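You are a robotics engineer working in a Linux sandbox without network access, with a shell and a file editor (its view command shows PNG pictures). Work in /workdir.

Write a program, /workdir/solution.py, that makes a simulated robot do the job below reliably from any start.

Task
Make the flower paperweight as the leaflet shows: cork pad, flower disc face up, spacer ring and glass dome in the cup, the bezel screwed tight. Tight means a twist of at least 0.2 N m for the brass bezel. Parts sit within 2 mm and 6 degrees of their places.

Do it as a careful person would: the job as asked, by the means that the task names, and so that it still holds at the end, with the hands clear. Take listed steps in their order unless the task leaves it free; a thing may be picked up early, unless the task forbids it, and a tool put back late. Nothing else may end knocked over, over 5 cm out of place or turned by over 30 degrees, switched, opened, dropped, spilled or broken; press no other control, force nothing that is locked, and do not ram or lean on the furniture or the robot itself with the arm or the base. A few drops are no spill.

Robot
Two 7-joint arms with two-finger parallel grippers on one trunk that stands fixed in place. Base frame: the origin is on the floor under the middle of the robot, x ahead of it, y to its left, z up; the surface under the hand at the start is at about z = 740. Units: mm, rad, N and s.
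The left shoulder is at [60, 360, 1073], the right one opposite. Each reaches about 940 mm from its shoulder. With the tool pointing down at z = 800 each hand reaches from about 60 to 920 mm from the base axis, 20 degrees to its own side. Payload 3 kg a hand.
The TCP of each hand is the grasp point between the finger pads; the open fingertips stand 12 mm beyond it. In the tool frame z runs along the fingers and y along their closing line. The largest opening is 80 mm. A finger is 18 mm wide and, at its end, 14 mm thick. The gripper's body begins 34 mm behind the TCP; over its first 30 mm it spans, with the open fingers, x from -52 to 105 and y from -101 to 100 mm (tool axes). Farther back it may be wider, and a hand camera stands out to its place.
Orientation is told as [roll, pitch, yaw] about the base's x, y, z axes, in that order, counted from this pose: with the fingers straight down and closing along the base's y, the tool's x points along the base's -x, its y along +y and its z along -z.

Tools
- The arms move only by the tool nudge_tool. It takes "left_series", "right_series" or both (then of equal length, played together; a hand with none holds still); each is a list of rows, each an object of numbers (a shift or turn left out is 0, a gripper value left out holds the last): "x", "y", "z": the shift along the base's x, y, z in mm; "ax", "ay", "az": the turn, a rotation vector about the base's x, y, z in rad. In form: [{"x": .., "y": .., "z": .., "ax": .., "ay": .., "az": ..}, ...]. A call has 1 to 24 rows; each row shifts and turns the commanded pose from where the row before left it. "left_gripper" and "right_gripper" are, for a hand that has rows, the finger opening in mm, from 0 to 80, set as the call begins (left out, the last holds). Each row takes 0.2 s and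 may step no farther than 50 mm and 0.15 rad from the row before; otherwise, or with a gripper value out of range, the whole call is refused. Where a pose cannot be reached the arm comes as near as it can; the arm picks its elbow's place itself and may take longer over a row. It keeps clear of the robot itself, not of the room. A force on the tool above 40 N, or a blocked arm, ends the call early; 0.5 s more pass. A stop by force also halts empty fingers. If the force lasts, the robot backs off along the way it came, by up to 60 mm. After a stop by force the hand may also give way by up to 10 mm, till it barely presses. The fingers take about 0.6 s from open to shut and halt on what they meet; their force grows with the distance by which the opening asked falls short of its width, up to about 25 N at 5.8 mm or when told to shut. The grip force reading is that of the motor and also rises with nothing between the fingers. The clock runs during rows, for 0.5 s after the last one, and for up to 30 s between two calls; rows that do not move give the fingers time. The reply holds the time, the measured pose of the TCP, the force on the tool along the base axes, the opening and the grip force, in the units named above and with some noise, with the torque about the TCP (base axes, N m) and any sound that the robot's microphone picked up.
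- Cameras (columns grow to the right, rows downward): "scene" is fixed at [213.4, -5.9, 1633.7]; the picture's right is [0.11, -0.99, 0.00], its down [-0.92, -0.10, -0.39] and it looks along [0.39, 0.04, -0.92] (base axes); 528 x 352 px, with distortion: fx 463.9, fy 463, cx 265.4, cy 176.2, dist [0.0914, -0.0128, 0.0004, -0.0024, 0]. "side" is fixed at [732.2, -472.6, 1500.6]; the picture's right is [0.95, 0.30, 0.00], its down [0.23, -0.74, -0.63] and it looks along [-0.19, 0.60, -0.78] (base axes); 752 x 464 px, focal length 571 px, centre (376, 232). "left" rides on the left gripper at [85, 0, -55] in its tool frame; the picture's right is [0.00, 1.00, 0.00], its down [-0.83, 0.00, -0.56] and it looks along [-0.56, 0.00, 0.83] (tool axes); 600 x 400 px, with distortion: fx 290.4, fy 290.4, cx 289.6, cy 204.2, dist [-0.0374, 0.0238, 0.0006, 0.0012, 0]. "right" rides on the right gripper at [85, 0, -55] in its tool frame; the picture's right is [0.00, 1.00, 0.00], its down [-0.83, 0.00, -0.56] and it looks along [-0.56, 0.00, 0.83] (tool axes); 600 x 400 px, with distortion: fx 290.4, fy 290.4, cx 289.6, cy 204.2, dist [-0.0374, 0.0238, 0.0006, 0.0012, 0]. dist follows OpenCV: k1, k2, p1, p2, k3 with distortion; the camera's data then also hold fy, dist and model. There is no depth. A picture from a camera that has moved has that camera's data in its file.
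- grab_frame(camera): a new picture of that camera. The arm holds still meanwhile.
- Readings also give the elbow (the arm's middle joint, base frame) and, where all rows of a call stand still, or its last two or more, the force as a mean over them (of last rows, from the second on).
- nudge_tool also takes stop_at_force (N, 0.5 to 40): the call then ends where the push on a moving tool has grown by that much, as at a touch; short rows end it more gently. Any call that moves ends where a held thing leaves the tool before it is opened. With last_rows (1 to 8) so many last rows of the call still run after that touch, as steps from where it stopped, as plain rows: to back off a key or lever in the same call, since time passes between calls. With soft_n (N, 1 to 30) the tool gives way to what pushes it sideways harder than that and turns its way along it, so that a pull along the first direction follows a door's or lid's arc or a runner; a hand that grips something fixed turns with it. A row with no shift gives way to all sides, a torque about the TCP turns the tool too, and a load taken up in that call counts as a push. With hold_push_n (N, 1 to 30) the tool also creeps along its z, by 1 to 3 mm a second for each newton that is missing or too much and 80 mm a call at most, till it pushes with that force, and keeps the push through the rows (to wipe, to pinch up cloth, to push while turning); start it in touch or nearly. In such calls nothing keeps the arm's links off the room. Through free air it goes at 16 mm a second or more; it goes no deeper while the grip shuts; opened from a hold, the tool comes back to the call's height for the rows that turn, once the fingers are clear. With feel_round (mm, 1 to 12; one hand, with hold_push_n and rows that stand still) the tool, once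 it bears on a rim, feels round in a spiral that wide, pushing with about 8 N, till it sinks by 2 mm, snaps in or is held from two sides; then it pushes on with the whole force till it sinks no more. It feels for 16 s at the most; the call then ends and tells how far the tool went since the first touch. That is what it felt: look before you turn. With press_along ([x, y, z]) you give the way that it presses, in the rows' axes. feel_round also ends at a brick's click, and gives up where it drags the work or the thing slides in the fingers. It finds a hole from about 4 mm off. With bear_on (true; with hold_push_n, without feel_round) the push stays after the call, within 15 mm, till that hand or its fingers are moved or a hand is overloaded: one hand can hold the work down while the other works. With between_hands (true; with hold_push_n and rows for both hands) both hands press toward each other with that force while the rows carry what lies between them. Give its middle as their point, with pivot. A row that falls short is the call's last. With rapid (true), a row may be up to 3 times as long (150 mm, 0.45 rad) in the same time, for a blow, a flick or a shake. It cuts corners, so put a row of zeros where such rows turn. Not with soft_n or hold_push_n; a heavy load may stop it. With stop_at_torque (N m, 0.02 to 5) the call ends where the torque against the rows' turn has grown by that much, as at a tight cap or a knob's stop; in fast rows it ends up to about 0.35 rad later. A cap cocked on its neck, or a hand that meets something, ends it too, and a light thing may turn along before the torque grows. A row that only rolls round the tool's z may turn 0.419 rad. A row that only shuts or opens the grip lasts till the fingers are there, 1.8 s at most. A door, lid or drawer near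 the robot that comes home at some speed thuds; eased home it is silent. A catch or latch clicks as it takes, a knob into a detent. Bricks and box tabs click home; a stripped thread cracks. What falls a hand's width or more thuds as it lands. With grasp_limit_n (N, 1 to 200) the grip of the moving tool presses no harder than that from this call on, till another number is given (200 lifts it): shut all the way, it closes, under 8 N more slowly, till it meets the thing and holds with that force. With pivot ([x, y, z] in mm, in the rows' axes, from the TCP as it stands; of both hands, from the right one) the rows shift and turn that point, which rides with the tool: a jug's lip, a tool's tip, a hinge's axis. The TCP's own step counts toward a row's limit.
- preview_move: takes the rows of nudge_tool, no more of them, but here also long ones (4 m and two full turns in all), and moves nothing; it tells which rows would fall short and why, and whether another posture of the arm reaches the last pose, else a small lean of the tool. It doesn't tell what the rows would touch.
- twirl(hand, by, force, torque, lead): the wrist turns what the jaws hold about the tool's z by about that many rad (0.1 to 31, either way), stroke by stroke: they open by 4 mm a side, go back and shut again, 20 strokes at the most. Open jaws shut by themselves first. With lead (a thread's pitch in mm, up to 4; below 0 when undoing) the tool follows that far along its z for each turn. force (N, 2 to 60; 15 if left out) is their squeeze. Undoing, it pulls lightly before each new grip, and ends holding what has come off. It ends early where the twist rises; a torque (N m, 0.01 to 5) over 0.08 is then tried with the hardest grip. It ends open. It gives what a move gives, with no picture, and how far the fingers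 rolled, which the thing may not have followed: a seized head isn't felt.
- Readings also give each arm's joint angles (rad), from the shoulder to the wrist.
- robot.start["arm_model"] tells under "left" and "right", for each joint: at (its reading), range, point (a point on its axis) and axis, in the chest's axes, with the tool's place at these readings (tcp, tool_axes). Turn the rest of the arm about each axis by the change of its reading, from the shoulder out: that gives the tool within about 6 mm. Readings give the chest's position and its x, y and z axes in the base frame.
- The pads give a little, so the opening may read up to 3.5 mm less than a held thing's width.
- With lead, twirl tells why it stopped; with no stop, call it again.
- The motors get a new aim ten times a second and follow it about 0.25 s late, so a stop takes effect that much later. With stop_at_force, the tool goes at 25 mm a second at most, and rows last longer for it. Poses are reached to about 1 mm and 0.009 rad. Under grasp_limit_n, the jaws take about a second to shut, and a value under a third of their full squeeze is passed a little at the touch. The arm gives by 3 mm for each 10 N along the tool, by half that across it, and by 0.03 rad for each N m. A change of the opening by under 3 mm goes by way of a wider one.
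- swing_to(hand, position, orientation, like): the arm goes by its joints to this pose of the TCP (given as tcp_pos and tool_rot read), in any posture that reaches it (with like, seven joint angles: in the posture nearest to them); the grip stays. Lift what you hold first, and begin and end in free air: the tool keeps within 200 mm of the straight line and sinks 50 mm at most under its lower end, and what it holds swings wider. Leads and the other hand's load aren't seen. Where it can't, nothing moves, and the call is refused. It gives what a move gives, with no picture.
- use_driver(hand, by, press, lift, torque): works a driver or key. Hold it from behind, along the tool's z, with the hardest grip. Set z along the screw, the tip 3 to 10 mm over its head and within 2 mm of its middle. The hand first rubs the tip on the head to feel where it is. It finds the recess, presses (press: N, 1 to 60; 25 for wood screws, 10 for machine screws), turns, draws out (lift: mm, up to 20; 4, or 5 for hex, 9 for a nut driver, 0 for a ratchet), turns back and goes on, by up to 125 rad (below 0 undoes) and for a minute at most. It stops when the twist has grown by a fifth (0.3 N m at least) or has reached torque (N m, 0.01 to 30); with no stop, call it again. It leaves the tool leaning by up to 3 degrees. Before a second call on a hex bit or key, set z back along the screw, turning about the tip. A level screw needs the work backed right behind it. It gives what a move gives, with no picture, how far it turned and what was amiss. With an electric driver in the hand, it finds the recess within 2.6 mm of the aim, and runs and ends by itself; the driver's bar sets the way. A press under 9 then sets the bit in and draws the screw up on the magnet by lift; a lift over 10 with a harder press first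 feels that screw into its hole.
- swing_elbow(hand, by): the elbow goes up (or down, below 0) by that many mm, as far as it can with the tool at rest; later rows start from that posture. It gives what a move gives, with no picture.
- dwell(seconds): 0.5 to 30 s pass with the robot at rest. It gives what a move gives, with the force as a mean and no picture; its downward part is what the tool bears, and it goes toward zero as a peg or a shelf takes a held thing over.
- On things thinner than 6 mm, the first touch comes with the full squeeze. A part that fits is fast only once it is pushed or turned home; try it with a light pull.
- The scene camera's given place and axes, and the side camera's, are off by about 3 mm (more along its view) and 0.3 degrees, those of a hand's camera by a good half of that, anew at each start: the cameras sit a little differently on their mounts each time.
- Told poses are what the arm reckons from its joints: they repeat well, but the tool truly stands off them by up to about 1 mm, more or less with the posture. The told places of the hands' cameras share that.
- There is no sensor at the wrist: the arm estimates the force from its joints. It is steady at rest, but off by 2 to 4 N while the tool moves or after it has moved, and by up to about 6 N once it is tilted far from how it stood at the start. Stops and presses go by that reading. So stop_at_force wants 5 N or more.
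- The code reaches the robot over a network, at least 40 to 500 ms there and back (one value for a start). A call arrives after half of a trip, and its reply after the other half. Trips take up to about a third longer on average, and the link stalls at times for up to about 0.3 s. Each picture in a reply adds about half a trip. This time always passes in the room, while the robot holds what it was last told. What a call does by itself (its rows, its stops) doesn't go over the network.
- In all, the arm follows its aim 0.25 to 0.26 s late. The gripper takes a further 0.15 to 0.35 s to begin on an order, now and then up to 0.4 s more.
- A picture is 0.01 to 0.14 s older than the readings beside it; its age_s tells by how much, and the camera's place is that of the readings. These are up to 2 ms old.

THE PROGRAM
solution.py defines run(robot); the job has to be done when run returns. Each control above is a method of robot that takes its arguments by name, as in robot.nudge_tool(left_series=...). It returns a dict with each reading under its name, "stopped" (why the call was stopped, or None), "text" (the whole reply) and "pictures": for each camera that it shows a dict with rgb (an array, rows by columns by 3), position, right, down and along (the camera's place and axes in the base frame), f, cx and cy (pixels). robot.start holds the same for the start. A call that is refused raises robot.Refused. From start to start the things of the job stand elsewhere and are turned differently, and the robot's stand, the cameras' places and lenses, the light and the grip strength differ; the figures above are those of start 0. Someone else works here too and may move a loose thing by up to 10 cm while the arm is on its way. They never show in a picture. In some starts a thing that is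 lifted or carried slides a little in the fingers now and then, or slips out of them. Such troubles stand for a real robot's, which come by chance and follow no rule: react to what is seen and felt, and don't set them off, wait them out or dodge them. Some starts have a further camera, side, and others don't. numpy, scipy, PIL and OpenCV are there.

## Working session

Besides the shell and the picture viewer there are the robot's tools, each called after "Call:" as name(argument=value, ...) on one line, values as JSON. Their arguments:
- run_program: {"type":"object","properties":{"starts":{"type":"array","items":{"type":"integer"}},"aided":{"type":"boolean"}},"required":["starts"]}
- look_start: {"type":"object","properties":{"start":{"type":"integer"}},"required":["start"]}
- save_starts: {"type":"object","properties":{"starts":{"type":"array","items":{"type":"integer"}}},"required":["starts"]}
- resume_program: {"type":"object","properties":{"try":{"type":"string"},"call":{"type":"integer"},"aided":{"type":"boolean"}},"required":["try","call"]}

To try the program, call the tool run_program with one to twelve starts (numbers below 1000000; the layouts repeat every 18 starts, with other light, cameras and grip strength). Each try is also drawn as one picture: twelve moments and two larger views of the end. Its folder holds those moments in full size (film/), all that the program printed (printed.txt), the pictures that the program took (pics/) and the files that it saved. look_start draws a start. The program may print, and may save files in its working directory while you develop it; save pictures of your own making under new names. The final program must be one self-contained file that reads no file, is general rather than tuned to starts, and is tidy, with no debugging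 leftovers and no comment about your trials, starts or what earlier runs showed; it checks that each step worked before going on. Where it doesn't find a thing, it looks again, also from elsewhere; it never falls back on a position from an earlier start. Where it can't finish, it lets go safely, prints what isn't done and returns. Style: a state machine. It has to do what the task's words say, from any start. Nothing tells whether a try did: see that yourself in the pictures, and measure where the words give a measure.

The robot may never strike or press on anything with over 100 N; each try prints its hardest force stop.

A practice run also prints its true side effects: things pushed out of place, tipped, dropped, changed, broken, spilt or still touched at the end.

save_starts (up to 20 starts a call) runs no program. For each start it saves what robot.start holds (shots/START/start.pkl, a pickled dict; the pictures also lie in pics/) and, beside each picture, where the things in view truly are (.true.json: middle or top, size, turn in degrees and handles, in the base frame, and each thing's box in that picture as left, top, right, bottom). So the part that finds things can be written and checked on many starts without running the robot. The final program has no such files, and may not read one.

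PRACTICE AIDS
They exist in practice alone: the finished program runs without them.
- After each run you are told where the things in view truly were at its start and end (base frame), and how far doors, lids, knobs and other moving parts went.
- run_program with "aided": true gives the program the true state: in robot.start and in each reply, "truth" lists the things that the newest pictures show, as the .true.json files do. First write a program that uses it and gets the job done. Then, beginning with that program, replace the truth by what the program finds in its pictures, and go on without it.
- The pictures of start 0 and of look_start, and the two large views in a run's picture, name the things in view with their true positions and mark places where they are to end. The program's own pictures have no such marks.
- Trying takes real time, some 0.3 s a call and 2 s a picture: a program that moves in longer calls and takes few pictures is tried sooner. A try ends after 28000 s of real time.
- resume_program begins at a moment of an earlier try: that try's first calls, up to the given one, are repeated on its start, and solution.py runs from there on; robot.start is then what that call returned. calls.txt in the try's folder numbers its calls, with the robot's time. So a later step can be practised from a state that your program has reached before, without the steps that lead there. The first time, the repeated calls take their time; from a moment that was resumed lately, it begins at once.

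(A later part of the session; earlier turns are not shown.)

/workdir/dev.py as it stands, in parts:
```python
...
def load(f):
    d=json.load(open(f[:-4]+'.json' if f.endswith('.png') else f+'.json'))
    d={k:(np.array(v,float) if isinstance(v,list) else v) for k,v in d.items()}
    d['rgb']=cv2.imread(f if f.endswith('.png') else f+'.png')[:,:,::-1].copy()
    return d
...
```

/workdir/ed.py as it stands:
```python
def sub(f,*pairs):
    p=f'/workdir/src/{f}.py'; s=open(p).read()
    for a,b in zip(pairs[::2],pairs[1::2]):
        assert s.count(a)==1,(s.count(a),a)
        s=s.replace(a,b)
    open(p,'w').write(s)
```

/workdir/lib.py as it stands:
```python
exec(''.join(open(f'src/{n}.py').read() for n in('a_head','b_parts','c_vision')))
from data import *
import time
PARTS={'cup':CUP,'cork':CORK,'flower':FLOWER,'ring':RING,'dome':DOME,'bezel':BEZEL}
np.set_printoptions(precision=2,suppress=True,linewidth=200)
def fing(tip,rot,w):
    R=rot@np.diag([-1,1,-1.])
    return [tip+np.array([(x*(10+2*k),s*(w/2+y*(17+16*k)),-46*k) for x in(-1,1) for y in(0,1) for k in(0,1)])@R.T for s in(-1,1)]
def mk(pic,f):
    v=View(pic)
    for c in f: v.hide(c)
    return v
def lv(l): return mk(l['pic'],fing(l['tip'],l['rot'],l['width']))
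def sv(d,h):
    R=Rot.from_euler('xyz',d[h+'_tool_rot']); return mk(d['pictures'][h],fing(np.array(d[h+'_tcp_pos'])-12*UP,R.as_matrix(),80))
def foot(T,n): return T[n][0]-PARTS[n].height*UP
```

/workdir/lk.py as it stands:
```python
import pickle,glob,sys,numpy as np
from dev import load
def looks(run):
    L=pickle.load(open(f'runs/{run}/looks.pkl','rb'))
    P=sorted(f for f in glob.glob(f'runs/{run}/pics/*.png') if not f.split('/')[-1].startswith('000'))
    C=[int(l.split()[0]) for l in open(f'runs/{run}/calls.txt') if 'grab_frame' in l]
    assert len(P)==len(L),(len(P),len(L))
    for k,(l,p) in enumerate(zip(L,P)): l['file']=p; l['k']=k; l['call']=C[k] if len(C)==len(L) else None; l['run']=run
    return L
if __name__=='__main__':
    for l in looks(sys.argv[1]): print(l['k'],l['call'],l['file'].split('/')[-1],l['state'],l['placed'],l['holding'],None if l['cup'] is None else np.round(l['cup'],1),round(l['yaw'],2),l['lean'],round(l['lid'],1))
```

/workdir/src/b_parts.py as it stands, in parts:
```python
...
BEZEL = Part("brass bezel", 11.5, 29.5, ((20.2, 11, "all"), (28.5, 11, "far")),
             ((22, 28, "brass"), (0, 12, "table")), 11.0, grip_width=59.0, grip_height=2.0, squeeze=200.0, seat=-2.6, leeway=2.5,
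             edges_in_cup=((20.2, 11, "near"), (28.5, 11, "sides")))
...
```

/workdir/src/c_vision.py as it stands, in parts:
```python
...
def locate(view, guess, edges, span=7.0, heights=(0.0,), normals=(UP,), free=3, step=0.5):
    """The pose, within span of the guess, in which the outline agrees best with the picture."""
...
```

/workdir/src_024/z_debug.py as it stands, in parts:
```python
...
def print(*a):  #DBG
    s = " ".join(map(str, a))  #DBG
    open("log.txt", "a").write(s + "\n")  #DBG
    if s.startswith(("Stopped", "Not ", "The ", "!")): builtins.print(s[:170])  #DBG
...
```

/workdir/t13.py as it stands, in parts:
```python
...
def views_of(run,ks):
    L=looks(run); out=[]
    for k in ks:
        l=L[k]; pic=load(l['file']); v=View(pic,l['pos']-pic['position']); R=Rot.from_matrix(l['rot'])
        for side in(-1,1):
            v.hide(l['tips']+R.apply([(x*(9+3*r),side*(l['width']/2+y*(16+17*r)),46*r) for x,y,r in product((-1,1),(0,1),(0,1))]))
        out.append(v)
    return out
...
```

```bash
cd /workdir && sed -n 290,560p src/f_job.py; cat src/z_debug.py build.sh; cat t17.py
```

```text
            return State.CHOOSE
        elif felt is not None:
            hand.settle(pose.place + (felt - floor + grip_height) * UP, (0.8, 0.8, 0.25 if part.disc else 0.6))
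        hand.grip(0.0, grasp_limit_n=part.squeeze)
        print("   grip", hand.width)  #DBG
        self.holding = True
        self.check_grip()
        del bench.poses[part]
        if felt is None:
            return State.SET_ASIDE
        return State.TURN_OVER if pose.overturned else State.PLACE

    def turn_over(self):
        """Pass the part between two hands that point at each other, so that it ends the other way up."""
        part, giver = self.part, self.hand
        taker = next(hand for hand in self.hands if hand is not giver)
        leans = {giver: giver.lean, taker: 0.0}

        def face(hand, gap, tipped=True, step=35.0):
            hand.move(MEETING + [0.0, hand.sign * gap, 0.0], np.pi / 4, leans[hand], step, tip=-hand.sign * np.pi / 2 * tipped)

        giver.rise(MEETING[2])
        taker.grip(80.0)
        try:
            for hand in (giver, taker):
                face(hand, 200.0, tipped=False)
                face(hand, 200.0)
            face(giver, 0.0)
            self.check_grip()
            face(taker, 35.0)
            face(taker, part.grip_height + OVERTURNED[part].grip_height - part.height - 5.0, step=8.0)
            taker.grip(0.0, grasp_limit_n=part.squeeze)
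            if self.grips(taker):
                giver.grip(80.0)
                self.hand = taker
            else:
                taker.grip(80.0)
        finally:
            for tipped, hand in product((True, False), (taker, giver)):
                if np.linalg.norm(hand.tipped) > 0.1:
                    face(hand, 200.0, tipped)
        return State.SET_ASIDE

    def place(self):
        bench, part, hand = self.bench, self.part, self.hand
        stance = bench.plan_place(hand, part)
        if stance is None:
            return State.SET_ASIDE
        yaw_before = hand.yaw
        self.hover(bench.cup, stance)
        bench.leaf += hand.yaw - yaw_before
        self.check_grip()
        view = hand.look()
        held = self.see_held(view)
        if held is None or held.tilt > 0.12 or held.overturned:
            return State.SET_ASIDE
        if not self.see_cup(view):
            return State.SURVEY
        offset = hand.point - held.place
        print("   offset", np.round(offset, 2), "base", round(np.degrees(bench.turn), 1), "leaf", round(np.degrees(wrap(bench.leaf - LEAF)), 1))  #DBG
        yaw = hand.yaw
        if part is FLOWER:
            turn = min(bench.flower_turns(bench.leaf), key=abs)
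            if abs(turn) > 0.15:
                return State.PLACE
            yaw, offset, bench.leaf = yaw + turn, attitude(turn).apply(offset), bench.leaf + turn
        target = bench.cup + offset
        clear = DOME.seat + DOME.height + 3 if part is BEZEL else 2.5
        hand.move(at_height(target, HOVER), yaw)
        hand.settle(at_height(target, max(target[2], bench.cup[2]) + clear), (0.3, 0.3, 1.5))
        expected = bench.cup[2] if part.disc else target[2] + part.seat
        felt = hand.feel(expected)
        print("   above expected", felt and round(felt - expected, 2))  #DBG
        self.check_grip()
        if felt is None or felt > expected + (4.0 if part.disc else 1.3):
            hand.rise(HOVER)
            return State.PLACE
        self.unchecked = True
        self.let_go(2 * part.radius + 9)
        return State.CHECK

    def set_aside(self):
        """Leave the held part on bare table, to be taken afresh or by the other hand."""
        bench, part, hand = self.bench, self.part, self.hand
        spot, stance = bench.plan_spot(self.hands, hand, part)
        if stance is None:
            return self.fail(f"there is no room to set the {part.name} down")
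        yaw_before = hand.yaw
        self.hover(spot, stance)
        bench.leaf += hand.yaw - yaw_before
        self.check_grip()
        view = hand.look()
        self.see_held(view)
        seen = view.sees(view.project(CHART + TABLE * UP)) & (np.linalg.norm((CHART - spot)[..., :2], axis=-1) < part.radius + 12)
        if bare_table([view])[seen].mean() < 0.9:
            bench.bare[seen] = False
            return State.SET_ASIDE
        hand.feel(TABLE + part.radius, beyond=part.radius + 9)
        self.let_go(opening_for(part))
        bench.note(part, Pose(spot, UP, 1.0), [])
        return State.CHOOSE

    def check(self):
        """Make sure that the part lies flat on its seat."""
        bench, part = self.bench, self.part
        stance = bench.plan_turning([hand for hand in self.hands if hand.calibrated], bench.cup, CUP, 0.0)
        if np.linalg.norm((self.hand.aim - bench.cup)[:2]) < 10:
            stance = Stance(self.hand, self.hand.yaw, self.hand.lean, 0.0)
        if stance is None:
            return self.fail("no hand reaches the cup")
        self.hover(bench.cup, stance, opening=64.0)
        hand, view = self.hand, self.hand.look()
        if part.disc:
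            self.see_cup(view, span=4.0)
        seat = bench.cup + part.seat * UP
        if not part.edges_in_cup:
            hand.move(at_height(seat, HOVER), opening=0.0)
            felt = hand.feel(seat[2] + part.height)
            hand.rise(HOVER)
            above = -np.inf if felt is None else felt - seat[2] - part.height
        else:
            pose = recognise(view, replace(part, edges=part.edges_in_cup, by_brass=part is BEZEL), seat, 4.0, 0.0)
            above = -np.inf if pose is None else np.linalg.norm(pose.place - seat)
        print("   above seat", round(above, 2))  #DBG
        if abs(above) < part.leeway:
            return State.ORIENT if part is FLOWER else self.accept()
        lying = recognise(view, part, bench.cup, 16.0, 3.0) if above > 0 or part.edges_in_cup else None
        if lying and not has_colours(view, part, lying.place):
            lying = None
        if above > 0 or lying:
            bench.poses[part] = lying or Pose(bench.cup.copy(), UP, 0.0)
            return State.SWEEP_IN
        self.unchecked = False
        return State.SURVEY

    def accept(self):
        bench, part = self.bench, self.part
        if part is BEZEL:
            bench.lid = part.seat + part.height
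        bench.placed.append(part)
        bench.poses.pop(part, None)
        self.unchecked, bench.fell_at = False, None
        return self.resume()

    def orient(self):
        """Turn the flower disc where it lies, under fingertips that rest lightly on it, till it is as the leaflet shows."""
        bench, hand = self.bench, self.hand
        hand.grip(64.0)
        view = hand.look()
        if not self.see_cup(view):
            raise Lost
        seat = bench.cup + FLOWER.seat * UP
        if not has_colours(view, FLOWER, seat):
            return self.fail("the flower disc lies face down in the cup")
        turn = min(bench.flower_turns(leaf_turn(view, seat)), key=abs)
        print("   leaf off", round(np.degrees(turn), 1))  #DBG
        turn = np.clip(1.25 * turn, -STROKE, STROKE)  # the disc lags behind the fingers
        stance = bench.plan_turning([hand], bench.cup, CUP, abs(turn))
        if abs(turn) < 0.07 or stance is None:
            return self.accept()
        centred = bench.cup - tips_from_grip(stance.yaw, stance.lean)
        self.hover(centred, replace(stance, yaw=stance.yaw - turn / 2), opening=6.0)
        hand.settle(at_height(centred, bench.cup[2] + 2), (0.5, 0.5, 1.5))
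        rest = hand.force
        if hand.feel(seat[2] + FLOWER.height) is not None:
            hand.press(8.0, rest)
            hand.turn(turn, 0.06)
        hand.rise(HOVER)
        return State.ORIENT

    def sweep_in(self):
        """Push a part that is caught on the rim to the middle, with fingers that close just over the rim."""
        bench, part, hand = self.bench, self.part, self.hand
        offset = at_height(bench.poses.pop(part).place - bench.cup, 0.0)
        across = np.arctan2(offset[1], offset[0]) + np.pi / 2
        for wanted, start in ((across, bench.cup + offset / 2), (across + np.pi / 2, bench.cup)):
            askew = abs(wrap(2 * (YAWS - wanted))) / 2
            stance = cheapest(best_yaw(hand, lean, bench.effort(hand, bench.cup, lean, 80.0, CUP) + 8 * askew) for lean in LEANS)
            if stance is None:
                return self.fail("no hand reaches the cup")
            self.hover(start, stance, opening=80.0)
            if not hand.lower(bench.cup[2] + 3, gently=False):
                hand.settle(start + 0.6 * UP, (1.0, 1.0, 0.3))
                hand.move(bench.cup + 0.6 * UP, step=3.0)
                hand.grip(2 * part.radius - 8, grasp_limit_n=5.0)
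            self.let_go(80.0)
        return State.CHECK

    def stroke(self, push, turn, twist=None):
        """Press the fingertips on the bezel and turn them; true if they meet the given twist."""
        bench = self.bench
        if np.linalg.norm((self.hand.aim - bench.cup)[:2]) > 8 or self.hand.aim[2] > HOVER - 5:
            self.stance = bench.plan_turning([hand for hand in self.hands if hand.calibrated], bench.cup + bench.lid * UP, CUP, STROKE)
            if self.stance is None:
                raise Stopped("no hand can turn the bezel")
            self.hover(bench.cup, replace(self.stance, yaw=self.stance.yaw - turn / 2), opening=64.0)
            if not self.look_twice(self.see_cup):
                raise Lost
            self.hand.move(at_height(bench.cup, HOVER), opening=RIM_OPENING)
            if self.hand.lower(bench.cup[2] + bench.lid + 5, gently=False):
                raise Lost
        else:
            self.hand.move(self.hand.aim, self.stance.yaw - turn / 2, self.stance.lean)
            self.see_cup(self.hand.look(), span=3.0)
        hand, top = self.hand, bench.cup + bench.lid * UP
        hand.send(hand.rows_to(top + 2.0 * UP) + [hand.STILL] * 3)
        rest = hand.force
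        felt = hand.feel(top[2])
        if felt is None:
            raise Lost
        bench.lid = felt - bench.cup[2]
        if bench.lid < SCREWED_DOWN / 2:
            bench.placed.remove(BEZEL)
            bench.lid = 0.0
            raise Lost
        hand.press(push, rest)
        f0, t0, y0 = hand.force - rest, hand.twist, hand.yaw  #DBG
        met = hand.turn(turn, 0.125 if push < TIGHT_PUSH else 0.04, twist)
        print("   lid", round(bench.lid, 2), f0, t0, "->", hand.force - rest, hand.twist, twist, met, round(hand.yaw - y0, 2), "base", np.round(bench.cup, 1), round(np.degrees(bench.turn), 1))  #DBG
        hand.send(hand.rows_to(at_height(bench.cup, felt + 5), step=5.0))
        return met

    def screw(self):
        """One stroke with a light push, till the bezel is down on the dome's flange."""
        self.stroke(RUN_PUSH, -STROKE)
        self.lids.append(self.bench.lid)
        stalled = len(self.lids) > 4 and self.lids[-5] - self.lids[-1] < 0.5
        return State.TIGHTEN if stalled or self.bench.lid < SCREWED_DOWN + 0.4 else State.SCREW

    def undo(self):
        """The bezel has stopped short of its seat: turn it back, so that the thread can take anew."""
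        for _ in range(3):
            self.stroke(TIGHT_PUSH, STROKE)
        self.lids.clear()
        return State.SCREW

    def tighten(self):
        """One stroke with a hard push, and a second one that has to meet the full twist."""
        self.stroke(TIGHT_PUSH, -STROKE)
        if not self.stroke(TIGHT_PUSH, -STROKE / 2, TIGHT):
            return State.TIGHTEN
        return State.DONE if self.bench.lid < SCREWED_DOWN + 1.5 else State.UNDO

    def recover(self):
        """After a stop: see whether the part is still held, get clear, and look again."""
        hand = self.hand
        hand.send([hand.STILL] * 3)
        if self.holding and not self.grips(hand):
            self.holding, self.bench.fell_at = False, hand.point
            print("   fell at", np.round(hand.point), hand.width)  #DBG
            self.unchecked = np.linalg.norm((hand.point - self.bench.cup)[:2]) < 60
            hand.grip(opening_for(self.part))
        hand.rise(HOVER)
        return self.resume() if self.holding or self.unchecked or self.part is None else State.SURVEY


def run(robot):
    Job(robot).run()


import builtins, pickle  #DBG
LOOKS = []  #DBG
def print(*a):  #DBG
    s = " ".join(map(str, a))  #DBG
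    open("log.txt", "a").write(s + "\n")  #DBG
    if s.startswith(("Stopped", "Not ", "The ", "!")): builtins.print(s[:170])  #DBG
_look = Hand.look  #DBG
def _logged(self):  #DBG
    v = _look(self); j = JOB[0]; b = j.bench  #DBG
    LOOKS.append(dict(side=self.side, pos=v.pos, rot=self.rot.as_matrix(), tips=self.tips, point=self.point, width=self.width, yaw=self.yaw, lean=self.lean, cal=self.calibrated,  #DBG
        cup=None if b.cup is None else b.cup.copy(), turn=b.turn, lid=b.lid, placed=len(b.placed), holding=j.holding, state=getattr(j, "state", None), poses={p.name: q.place.copy() for p, q in b.poses.items()}))  #DBG
    pickle.dump(LOOKS, open("looks.pkl", "wb")); print("   look", len(LOOKS) - 1, self.side)  #DBG
    return v  #DBG
Hand.look = _logged  #DBG
JOB = []  #DBG
def run(robot):  #DBG
    JOB.append(Job(robot)); JOB[0].run()  #DBG
    print("! time", robot.dwell(seconds=0.5)["t"])  #DBG
#!/bin/sh
cd /workdir
P="src/a_head.py src/b_parts.py src/c_vision.py src/d_hand.py src/e_bench.py src/f_job.py"
if [ "$1" = final ]; then cat $P | grep -v '#DBG' > solution.py
else cat $P src/z_debug.py $1 > solution.py; fi
python -c "import solution"
from t13 import *
for run,ks,p in [('026_start2',[23,24,25,26,27,33],(653.3,-42.5,739.5)),('026_start15',[35,36,37,38,39,44],(593,-69.5,739.5))]:
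  for k in ks:
    v,=views_of(run,[k]); p=np.array(p,float)
    if not showing([v],BEZEL,p): continue
    out=[]
    for E in [((29.2,11,"far"),(26.4,11,"near"),(20.2,2.2,"far"),(29.4,0,"near")),((29.2,11,"far"),(20.2,2.2,"far"),(29.4,0,"near")),((29.2,11,"far"),(20.2,2.2,"far")),((29.2,11,"far"),(20.2,1.2,"far")),((29.2,11,"far"),(20.2,0,"far")),((28.8,11,"far"),(20.2,2.2,"far"),(28.8,0,"near")),((28.8,11,"far"),(20.2,2.2,"far"),(28.8,11,"near")),BEZEL.edges]:
        q=locate(v,p,E,6,free=2); out.append(round(q.share,2))
    print(run,k,out)
```

```bash
cd /workdir && cat t13.py t14.py | head -90; cat exp/drop.py; cat > t18.py <<'E'
from t13 import *
import pickle
A=((28.8,11,"far"),(20.2,2.2,"far"),(28.8,11,"near")); B=((29.2,11,"far"),(20.2,2.2,"far"))
for run in ['026_start2','026_start15']:
  L=pickle.load(open(f'runs/{run}/looks.pkl','rb'))
  for k,l in enumerate(L):
    if 'brass bezel' in l['poses'] and l['state']=='PICK' and l['placed']==4:
        v,=views_of(run,[k]); p=l['poses']['brass bezel']
        out=[]
        for E in (BEZEL.edges,A,B):
            q=locate(v,p,E,10,np.arange(-3,3.1,1.5),free=3); out.append((round(q.share,2),np.round(q.place,1)))
        print(run,k,out)
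E
python t18.py
```

```text
import time,sys
from lib import *
from lk import looks
from dev import load
np.set_printoptions(precision=2,suppress=True,legacy="1.25")
def views_of(run,ks):
    L=looks(run); out=[]
    for k in ks:
        l=L[k]; pic=load(l['file']); v=View(pic,l['pos']-pic['position']); R=Rot.from_matrix(l['rot'])
        for side in(-1,1):
            v.hide(l['tips']+R.apply([(x*(9+3*r),side*(l['width']/2+y*(16+17*r)),46*r) for x,y,r in product((-1,1),(0,1),(0,1))]))
        out.append(v)
    return out
def last_survey(run,n=4):
    L=looks(run); ks=[l['k'] for l in L if l['state']=='SURVEY']
    k=ks[-1]
    while k-1 in ks: k-=1
    return list(range(k,k+n))
CASES=[('024_start21',RING,(713,97,754),None),('024_start22',CORK,(761,49,757),None),('024_start23',FLOWER,(609,40,754),None),('024_start26',RING,(740,165,755),None),
('024_start31',FLOWER,(592,-7,754),None),('024_start25',FLOWER,(570,135,750),[20,21,22,23]),('024_start25',CORK,(607,66,752),[9,10,11,12]),('019_start23',FLOWER,(573,152,749),[12,13,14,15]),
('024_start27',FLOWER,(611,70,741),None),('024_start33',FLOWER,(644,-112,741),None)]
def agreement(view, places, edges, normal, count=48):
    middle=places.mean(0)
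    offsets, tangents = outline(view, middle, edges, normal, count)
    along = view.project(middle + offsets + 0.1 * tangents) - view.project(middle + offsets)
    twice = 2 * np.arctan2(along[:, 1], along[:, 0])
    uv = view.project(places[:, None] + offsets).astype(np.float32)
    field = cv2.remap(view.field, uv[..., 0], uv[..., 1], cv2.INTER_LINEAR)
    return (field[..., 0] * np.cos(twice) + field[..., 1] * np.sin(twice)).mean(1)*-1
NORMALS=[Rot.from_rotvec(t*a).apply(UP) for t in np.arange(0.24,1.1,0.12) for a in direction(np.arange(24)*np.pi/12)]
if __name__=='__main__':
  for run,part,truth,ks in CASES[:8]:
    V=views_of(run,ks or last_survey(run)); near=np.array(truth)+[20,-25,0]; t=time.time()
    chart=chart_of(near[0]-60,near[0]+60,near[1]-60,near[1]+60); res=[]
    for n in NORMALS:
        P=chart+(TABLE+part.radius*np.hypot(*n[:2]))*UP
        S=[cv2.dilate(agreement(v,P.reshape(-1,3),part.edges,n,24).reshape(P.shape[:2]),np.ones((2,2))) for v in V]
        s=np.mean(S,0); k=np.unravel_index(s.argmax(),s.shape); res.append((s[k],P[k],n,[x[k] for x in S]))
    res.sort(key=lambda r:-r[0]); r=res[0]
    far=next((q for q in res if np.linalg.norm(q[1]-truth)>10),[0,0])
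    print(run,part.name,truth,round(r[0],2),r[1],round(np.degrees(np.arccos(r[2][2]))),np.array(r[3]),'far',round(far[0],2),far[1],round(time.time()-t,1))
from t13 import *
import solution as S, builtins
S.print=lambda *a: None
def tv(run,ks):
    L=looks(run); out=[]
    for k in ks:
        l=L[k]; pic=load(l['file']); v=S.View(pic,l['pos']-pic['position']); R=Rot.from_matrix(l['rot'])
        for side in(-1,1):
            v.hide(l['tips']+R.apply([(x*(9+3*r),side*(l['width']/2+y*(16+17*r)),46*r) for x,y,r in product((-1,1),(0,1),(0,1))]))
        out.append(v)
    return out
C=[('026_start4',2,(784,28,761),[18,19,20,21],(768,1,0)),('026_start2',4,(653,-43,740),[23,24,25,26],None),('026_start15',4,(592,-70,740),[35,36,37,38],None),('026_start5',4,(620,-75,740),[30,31,32,33],None),
 ('026_start8',3,(731,68,740),[20,21,22,23],None),('026_start8',3,(721,11,740),[28,29,30,31],None),('026_start9',3,(643,-55,740),None,None),('024_start30',3,(551,-222,759),None,None)]
C+=[(r,ORDER.index(p),t,k,None) for r,p,t,k in CASES]
for run,n,truth,ks,near in C[:int(sys.argv[1])]:
    V=tv(run,ks or last_survey(run)); b=S.Bench(); b.placed=list(S.ORDER[:n]); part=S.ORDER[n]; b.fell_at=np.array(near or np.array(truth)+[20,-25,0],float)
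    got=[]; f=S.search_any_way
    def g(*a): got.append(f(*a)); return got[-1]
    S.search_any_way=g; t=time.time(); b.take_stock(V,[part],part,0.1); S.search_any_way=f; p,s=got[0]
    print(run,part.name,truth,p.place.round(),round(np.degrees(p.tilt)),round(np.degrees(p.downhill)),p.overturned,round(p.share,2),round(s,3),round(time.time()-t),flush=True)

import os
def run(robot):
    j = Job(robot); JOB.append(j); b = j.bench
    rng = np.random.default_rng(int(abs(robot.start["left_tcp_pos"][0] * 10 + robot.start["right_tcp_pos"][1] * 1000 + robot.start["pictures"]["scene"]["position"][0] * 100000)) + SEED)
    done = set(); place = j.place
    def hook():
        part, h = j.part, j.hand
        if part in done or part.name.split()[-1] not in WHICH: return place()
        done.add(part)
        st = b.plan_place(h, part)
        if st is None: return place()
        d = np.linalg.norm((h.aim - b.cup)[:2]); u = at_height(h.aim - b.cup, 0) / d
        r = rng.uniform(*RANGE) if RANGE[0] >= 0 else d - rng.uniform(10, 45)
        p = b.cup + min(r, d) * u
        j.hover(p, st)
        print("! drop", part.name, "at", round(float(r)), "from the cup")
        h.grip(h.width + 14)
        raise Stopped("dropped")
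    j.place = hook
    if STOP_EARLY: j.screw = lambda: State.DONE
    j.run()
    print("! time", robot.dwell(seconds=0.5)["t"])
026_start2 21 [(1.0, array([582.6, -95.8, 739.5])), (0.66, array([581.3, -96.5, 740.6])), (0.69, array([584.8, -94.7, 735.9]))]
026_start2 27 [(0.53, array([653.2, -46.7, 741.1])), (0.92, array([653.7, -42.5, 739.8])), (0.89, array([653.8, -40.6, 737.5]))]
026_start2 28 [(0.78, array([653.5, -42.5, 731.4])), (0.86, array([653.5, -42.8, 740.2])), (0.89, array([654.1, -40.3, 737.5]))]
026_start2 29 [(0.82, array([653.6, -42.7, 731.3])), (0.64, array([652.9, -40.6, 736.3])), (0.89, array([653.6, -40.9, 737.5]))]
026_start2 30 [(0.76, array([653.5, -42.7, 731.4])), (0.64, array([652.8, -40.7, 736.4])), (0.9, array([653.6, -40.8, 737.5]))]
026_start2 31 [(0.77, array([653.5, -42.6, 731.4])), (0.64, array([652.8, -40.6, 736.4])), (0.89, array([653.5, -40.7, 737.5]))]
026_start2 32 [(0.75, array([653.5, -42.6, 731.6])), (0.61, array([652.7, -40.6, 736.4])), (0.88, array([653.5, -40.7, 737.5]))]
026_start2 33 [(0.79, array([653.4, -42.7, 731.7])), (0.72, array([653.7, -38.2, 735. ])), (0.89, array([653.4, -40.6, 737.4]))]
026_start2 34 [(0.78, array([653.3, -42.7, 731.2])), (0.7, array([653.3, -43. , 738. ])), (0.87, array([653.4, -40.6, 737.1]))]
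026_start2 35 [(0.78, array([653.7, -42.5, 731.4])), (0.59, array([653.1, -40.7, 735.9])), (0.88, array([653.8, -40.6, 737.5]))]
026_start2 36 [(0.79, array([653.7, -42.5, 731.5])), (0.64, array([653. , -40.4, 736.4])), (0.89, array([653.7, -40.4, 737.3]))]
026_start2 37 [(0.76, array([653.7, -42.4, 731.4])), (0.63, array([653. , -40.6, 736.4])), (0.89, array([653.7, -40.5, 737.4]))]
026_start2 38 [(0.76, array([653.7, -42.5, 731.5])), (0.61, array([653. , -40.5, 736.3])), (0.88, array([653.7, -40.5, 737.4]))]
026_start15 33 [(0.99, array([566.6,  79.9, 740.4])), (0.63, array([565.5,  79. , 741.4])), (0.7, array([568.8,  81.6, 736.5]))]
026_start15 39 [(0.55, array([588.4, -71.8, 742.7])), (0.88, array([591.7, -70.2, 742.2])), (0.96, array([594.7, -68.8, 738.4]))]
026_start15 40 [(0.82, array([592.8, -70. , 732.1])), (0.89, array([591.5, -70.7, 741.9])), (0.94, array([595.4, -68.6, 737.8]))]
026_start15 41 [(0.76, array([593.1, -69.8, 732. ])), (0.75, array([596.3, -70.1, 736.9])), (0.94, array([594.8, -69.9, 738.3]))]
026_start15 42 [(0.79, array([593.1, -69.9, 731.9])), (0.73, array([596.8, -72.6, 735.3])), (0.93, array([594.6, -70.9, 738.2]))]
026_start15 47 [(0.56, array([589.4, -67.1, 742. ])), (0.91, array([592. , -69.1, 742. ])), (0.92, array([594.3, -70.7, 738.6]))]
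026_start15 48 [(0.72, array([592.9, -69.8, 731.9])), (0.93, array([592. , -69.4, 741.4])), (0.88, array([595.3, -70.8, 737.5]))]
026_start15 49 [(0.71, array([592.9, -69.6, 732.2])), (0.78, array([591.5, -65.3, 735.5])), (0.88, array([592.2, -67.3, 737.7]))]
026_start15 50 [(0.73, array([592.4, -68.7, 731.8])), (0.58, array([592.5, -69.2, 737.5])), (0.87, array([592.1, -70.3, 738.4]))]
026_start15 51 [(0.79, array([592.8, -70. , 732.5])), (0.75, array([595.9, -68.6, 737.2])), (0.94, array([594.7, -69.1, 738.3]))]
026_start15 52 [(0.77, array([592.9, -70. , 732.2])), (0.77, array([596. , -70.2, 737.3])), (0.96, array([594.8, -70.2, 738.3]))]
026_start15 57 [(0.56, array([587.9, -70.3, 742.4])), (0.93, array([591.7, -69.8, 741.9])), (0.97, array([594.4, -69.9, 738.7]))]
026_start15 58 [(0.51, array([584.7, -69.8, 745.1])), (0.89, array([591.3, -69.9, 741.8])), (0.92, array([595.2, -69.6, 738. ]))]
026_start15 63 [(0.53, array([591. , -64.7, 741.9])), (0.87, array([592. , -67.5, 741.9])), (0.99, array([592.7, -69.2, 739.5]))]
026_start15 65 [(0.73, array([691.2, -73.1, 732. ])), (0.95, array([690.5, -72.2, 741.8])), (0.92, array([692.2, -74.4, 738.5]))]
```

```bash
cd /workdir && python - <<'E'
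from ed import sub
sub('b_parts','edges=((29.2, 11, "far"), (26.4, 11, "near"), (20.2, 2.2, "far"), (29.4, 0, "near")), colours_at=5.0','edges=((29.2, 11, "far"), (20.2, 2.2, "far")), colours_at=5.0')
E
./build.sh && time timeout 560 python t14.py 18
```

```text
026_start4 spacer ring (784, 28, 761) [765.   4. 775.] 0 0 False 0.5 0.047 31
026_start2 brass bezel (653, -43, 740) [653. -44. 740.] 0 0 True 0.82 0.379 4
026_start15 brass bezel (592, -70, 740) [589. -69. 740.] 0 0 False 0.71 0.246 2
026_start5 brass bezel (620, -75, 740) [619. -76. 740.] 0 0 True 0.84 0.476 4
026_start8 glass dome (731, 68, 740) [731.  68. 740.] 0 0 True 0.93 0.786 4
026_start8 glass dome (721, 11, 740) [721.  11. 740.] 0 0 True 0.92 0.742 4
026_start9 glass dome (643, -55, 740) [643. -56. 747.] 19 116 False 0.69 0.2 52
024_start30 glass dome (551, -222, 759) [ 543. -219.  762.] 81 167 False 0.9 0.232 15
024_start21 spacer ring (713, 97, 754) [713.  94. 750.] 26 51 False 0.85 0.331 14
024_start22 cork pad (761, 49, 757) [763.  46. 754.] 40 51 False 0.89 0.506 9
024_start23 flower disc (609, 40, 754) [609.  41. 752.] 33 90 False 0.98 0.444 9
024_start26 spacer ring (740, 165, 755) [740. 166. 754.] 40 51 False 0.89 0.246 12
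024_start31 flower disc (592, -7, 754) [594.  -6. 754.] 40 51 False 1.0 0.373 9
024_start25 flower disc (570, 135, 750) [570. 136. 750.] 26 -90 False 1.0 0.554 10
024_start25 cork pad (607, 66, 752) [609.  67. 752.] 33 129 False 0.94 0.586 10
019_start23 flower disc (573, 152, 749) [573. 153. 747.] 19 -141 False 1.0 0.422 11
024_start27 flower disc (611, 70, 741) [611.  69. 740.] 0 0 True 0.99 0.994 3
024_start33 flower disc (644, -112, 741) [ 644. -113.  740.] 0 0 True 0.94 0.732 4
real	3m30.222s
user	6m36.357s
sys	0m7.483s
```

```bash
cd /workdir && cat pk.py | head -30; python pk.py 3 026_4:18:'(784,28,761)' 026_4:19:'(784,28,761)' 026_4:20:'(784,28,761)' 026_4:21:'(784,28,761)' 026_4:22:'(784,28,761)' 026_4:23:'(784,28,761)'; grep -n "fell at" -A22 runs/026_start4/log.txt | head -70
```

```text
import sys,cv2,numpy as np,json
from lk import looks
# pk.py cols run:k[:x,y,z] ...
ims=[]
from lib import View
from dev import load
for a in sys.argv[2:]:
    run,k,*p=a.split(':'); L=looks(run.replace('_','_start')); l=L[int(k)]; im=cv2.imread(l['file'])
    v=View(load(l['file'])); p=np.array(eval(p[0]),float) if p else l['point']-[0,0,45]
    c=v.project(p); sc=np.linalg.norm(v.pos-p)/290*2.6
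    im=cv2.warpAffine(im,np.array([[sc,0,170-sc*c[0]],[0,sc,135-sc*c[1]]]),(340,270),flags=cv2.INTER_CUBIC)[::-1,::-1].copy()
    cv2.putText(im,f"{run} {l['k']} {l['state']}",(5,15),0,.5,(0,0,255),1); ims.append(im)
n=int(sys.argv[1])
while len(ims)%n: ims.append(ims[0]*0)
cv2.imwrite('/tmp/a.png',np.vstack([np.hstack(ims[k:k+n]) for k in range(0,len(ims),n)]))
93:   fell at [768.   1. 784.] 16.8
94-CHECK spacer ring left
95-   look 17 left
96-   see cup 0.89 [769.   -0.  776.1] 0.0
97-   see spacer ring 0.56 [772.7  -2.2 771.3] 0.0
98-   above seat -inf
99-   see spacer ring 0.46 [759.1   4.8 782.3] 8.2
100-SURVEY spacer ring left
101-   look 18 left
102-   look 19 right
103-   look 20 left
104-   look 21 right
105-   cup [767.   2. 775.] 0.089 leaflet 902.0
106-   spacer ring [784.  31. 759.] 0.1
107-   glass dome [ 801. -250.  740.] 0.244
108-   brass bezel [ 688. -215.  740.] 0.702
109-CHOOSE spacer ring left
110-PICK spacer ring left
111-   look 22 left
112-   see spacer ring 0.44 [792.7  30.2 751. ] 61.9
113-   look 23 left
114-   see spacer ring 0.41 [781.3  27.1 764.1] 61.9
115-SURVEY spacer ring left
--
162:   fell at [ 885. -342.  769.] 0.2
163-SURVEY spacer ring right
164-   look 41 right
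165-   look 42 left
166-   look 43 left
167-   look 44 right
168-   cup [767.   2. 775.] 0.123 leaflet 902.0
169-   spacer ring [890.  23. 775.] 0.055
170-   glass dome [ 801. -251.  740.] 0.225
171-   brass bezel [ 687. -215.  740.] 0.684
172-CHOOSE spacer ring right
173-Not finished, as no hand can get at the spacer ring: the spacer ring is not in place, the glass dome is not in place, the brass bezel is not in place, the bezel is not tight.
174-! time 476.3
```

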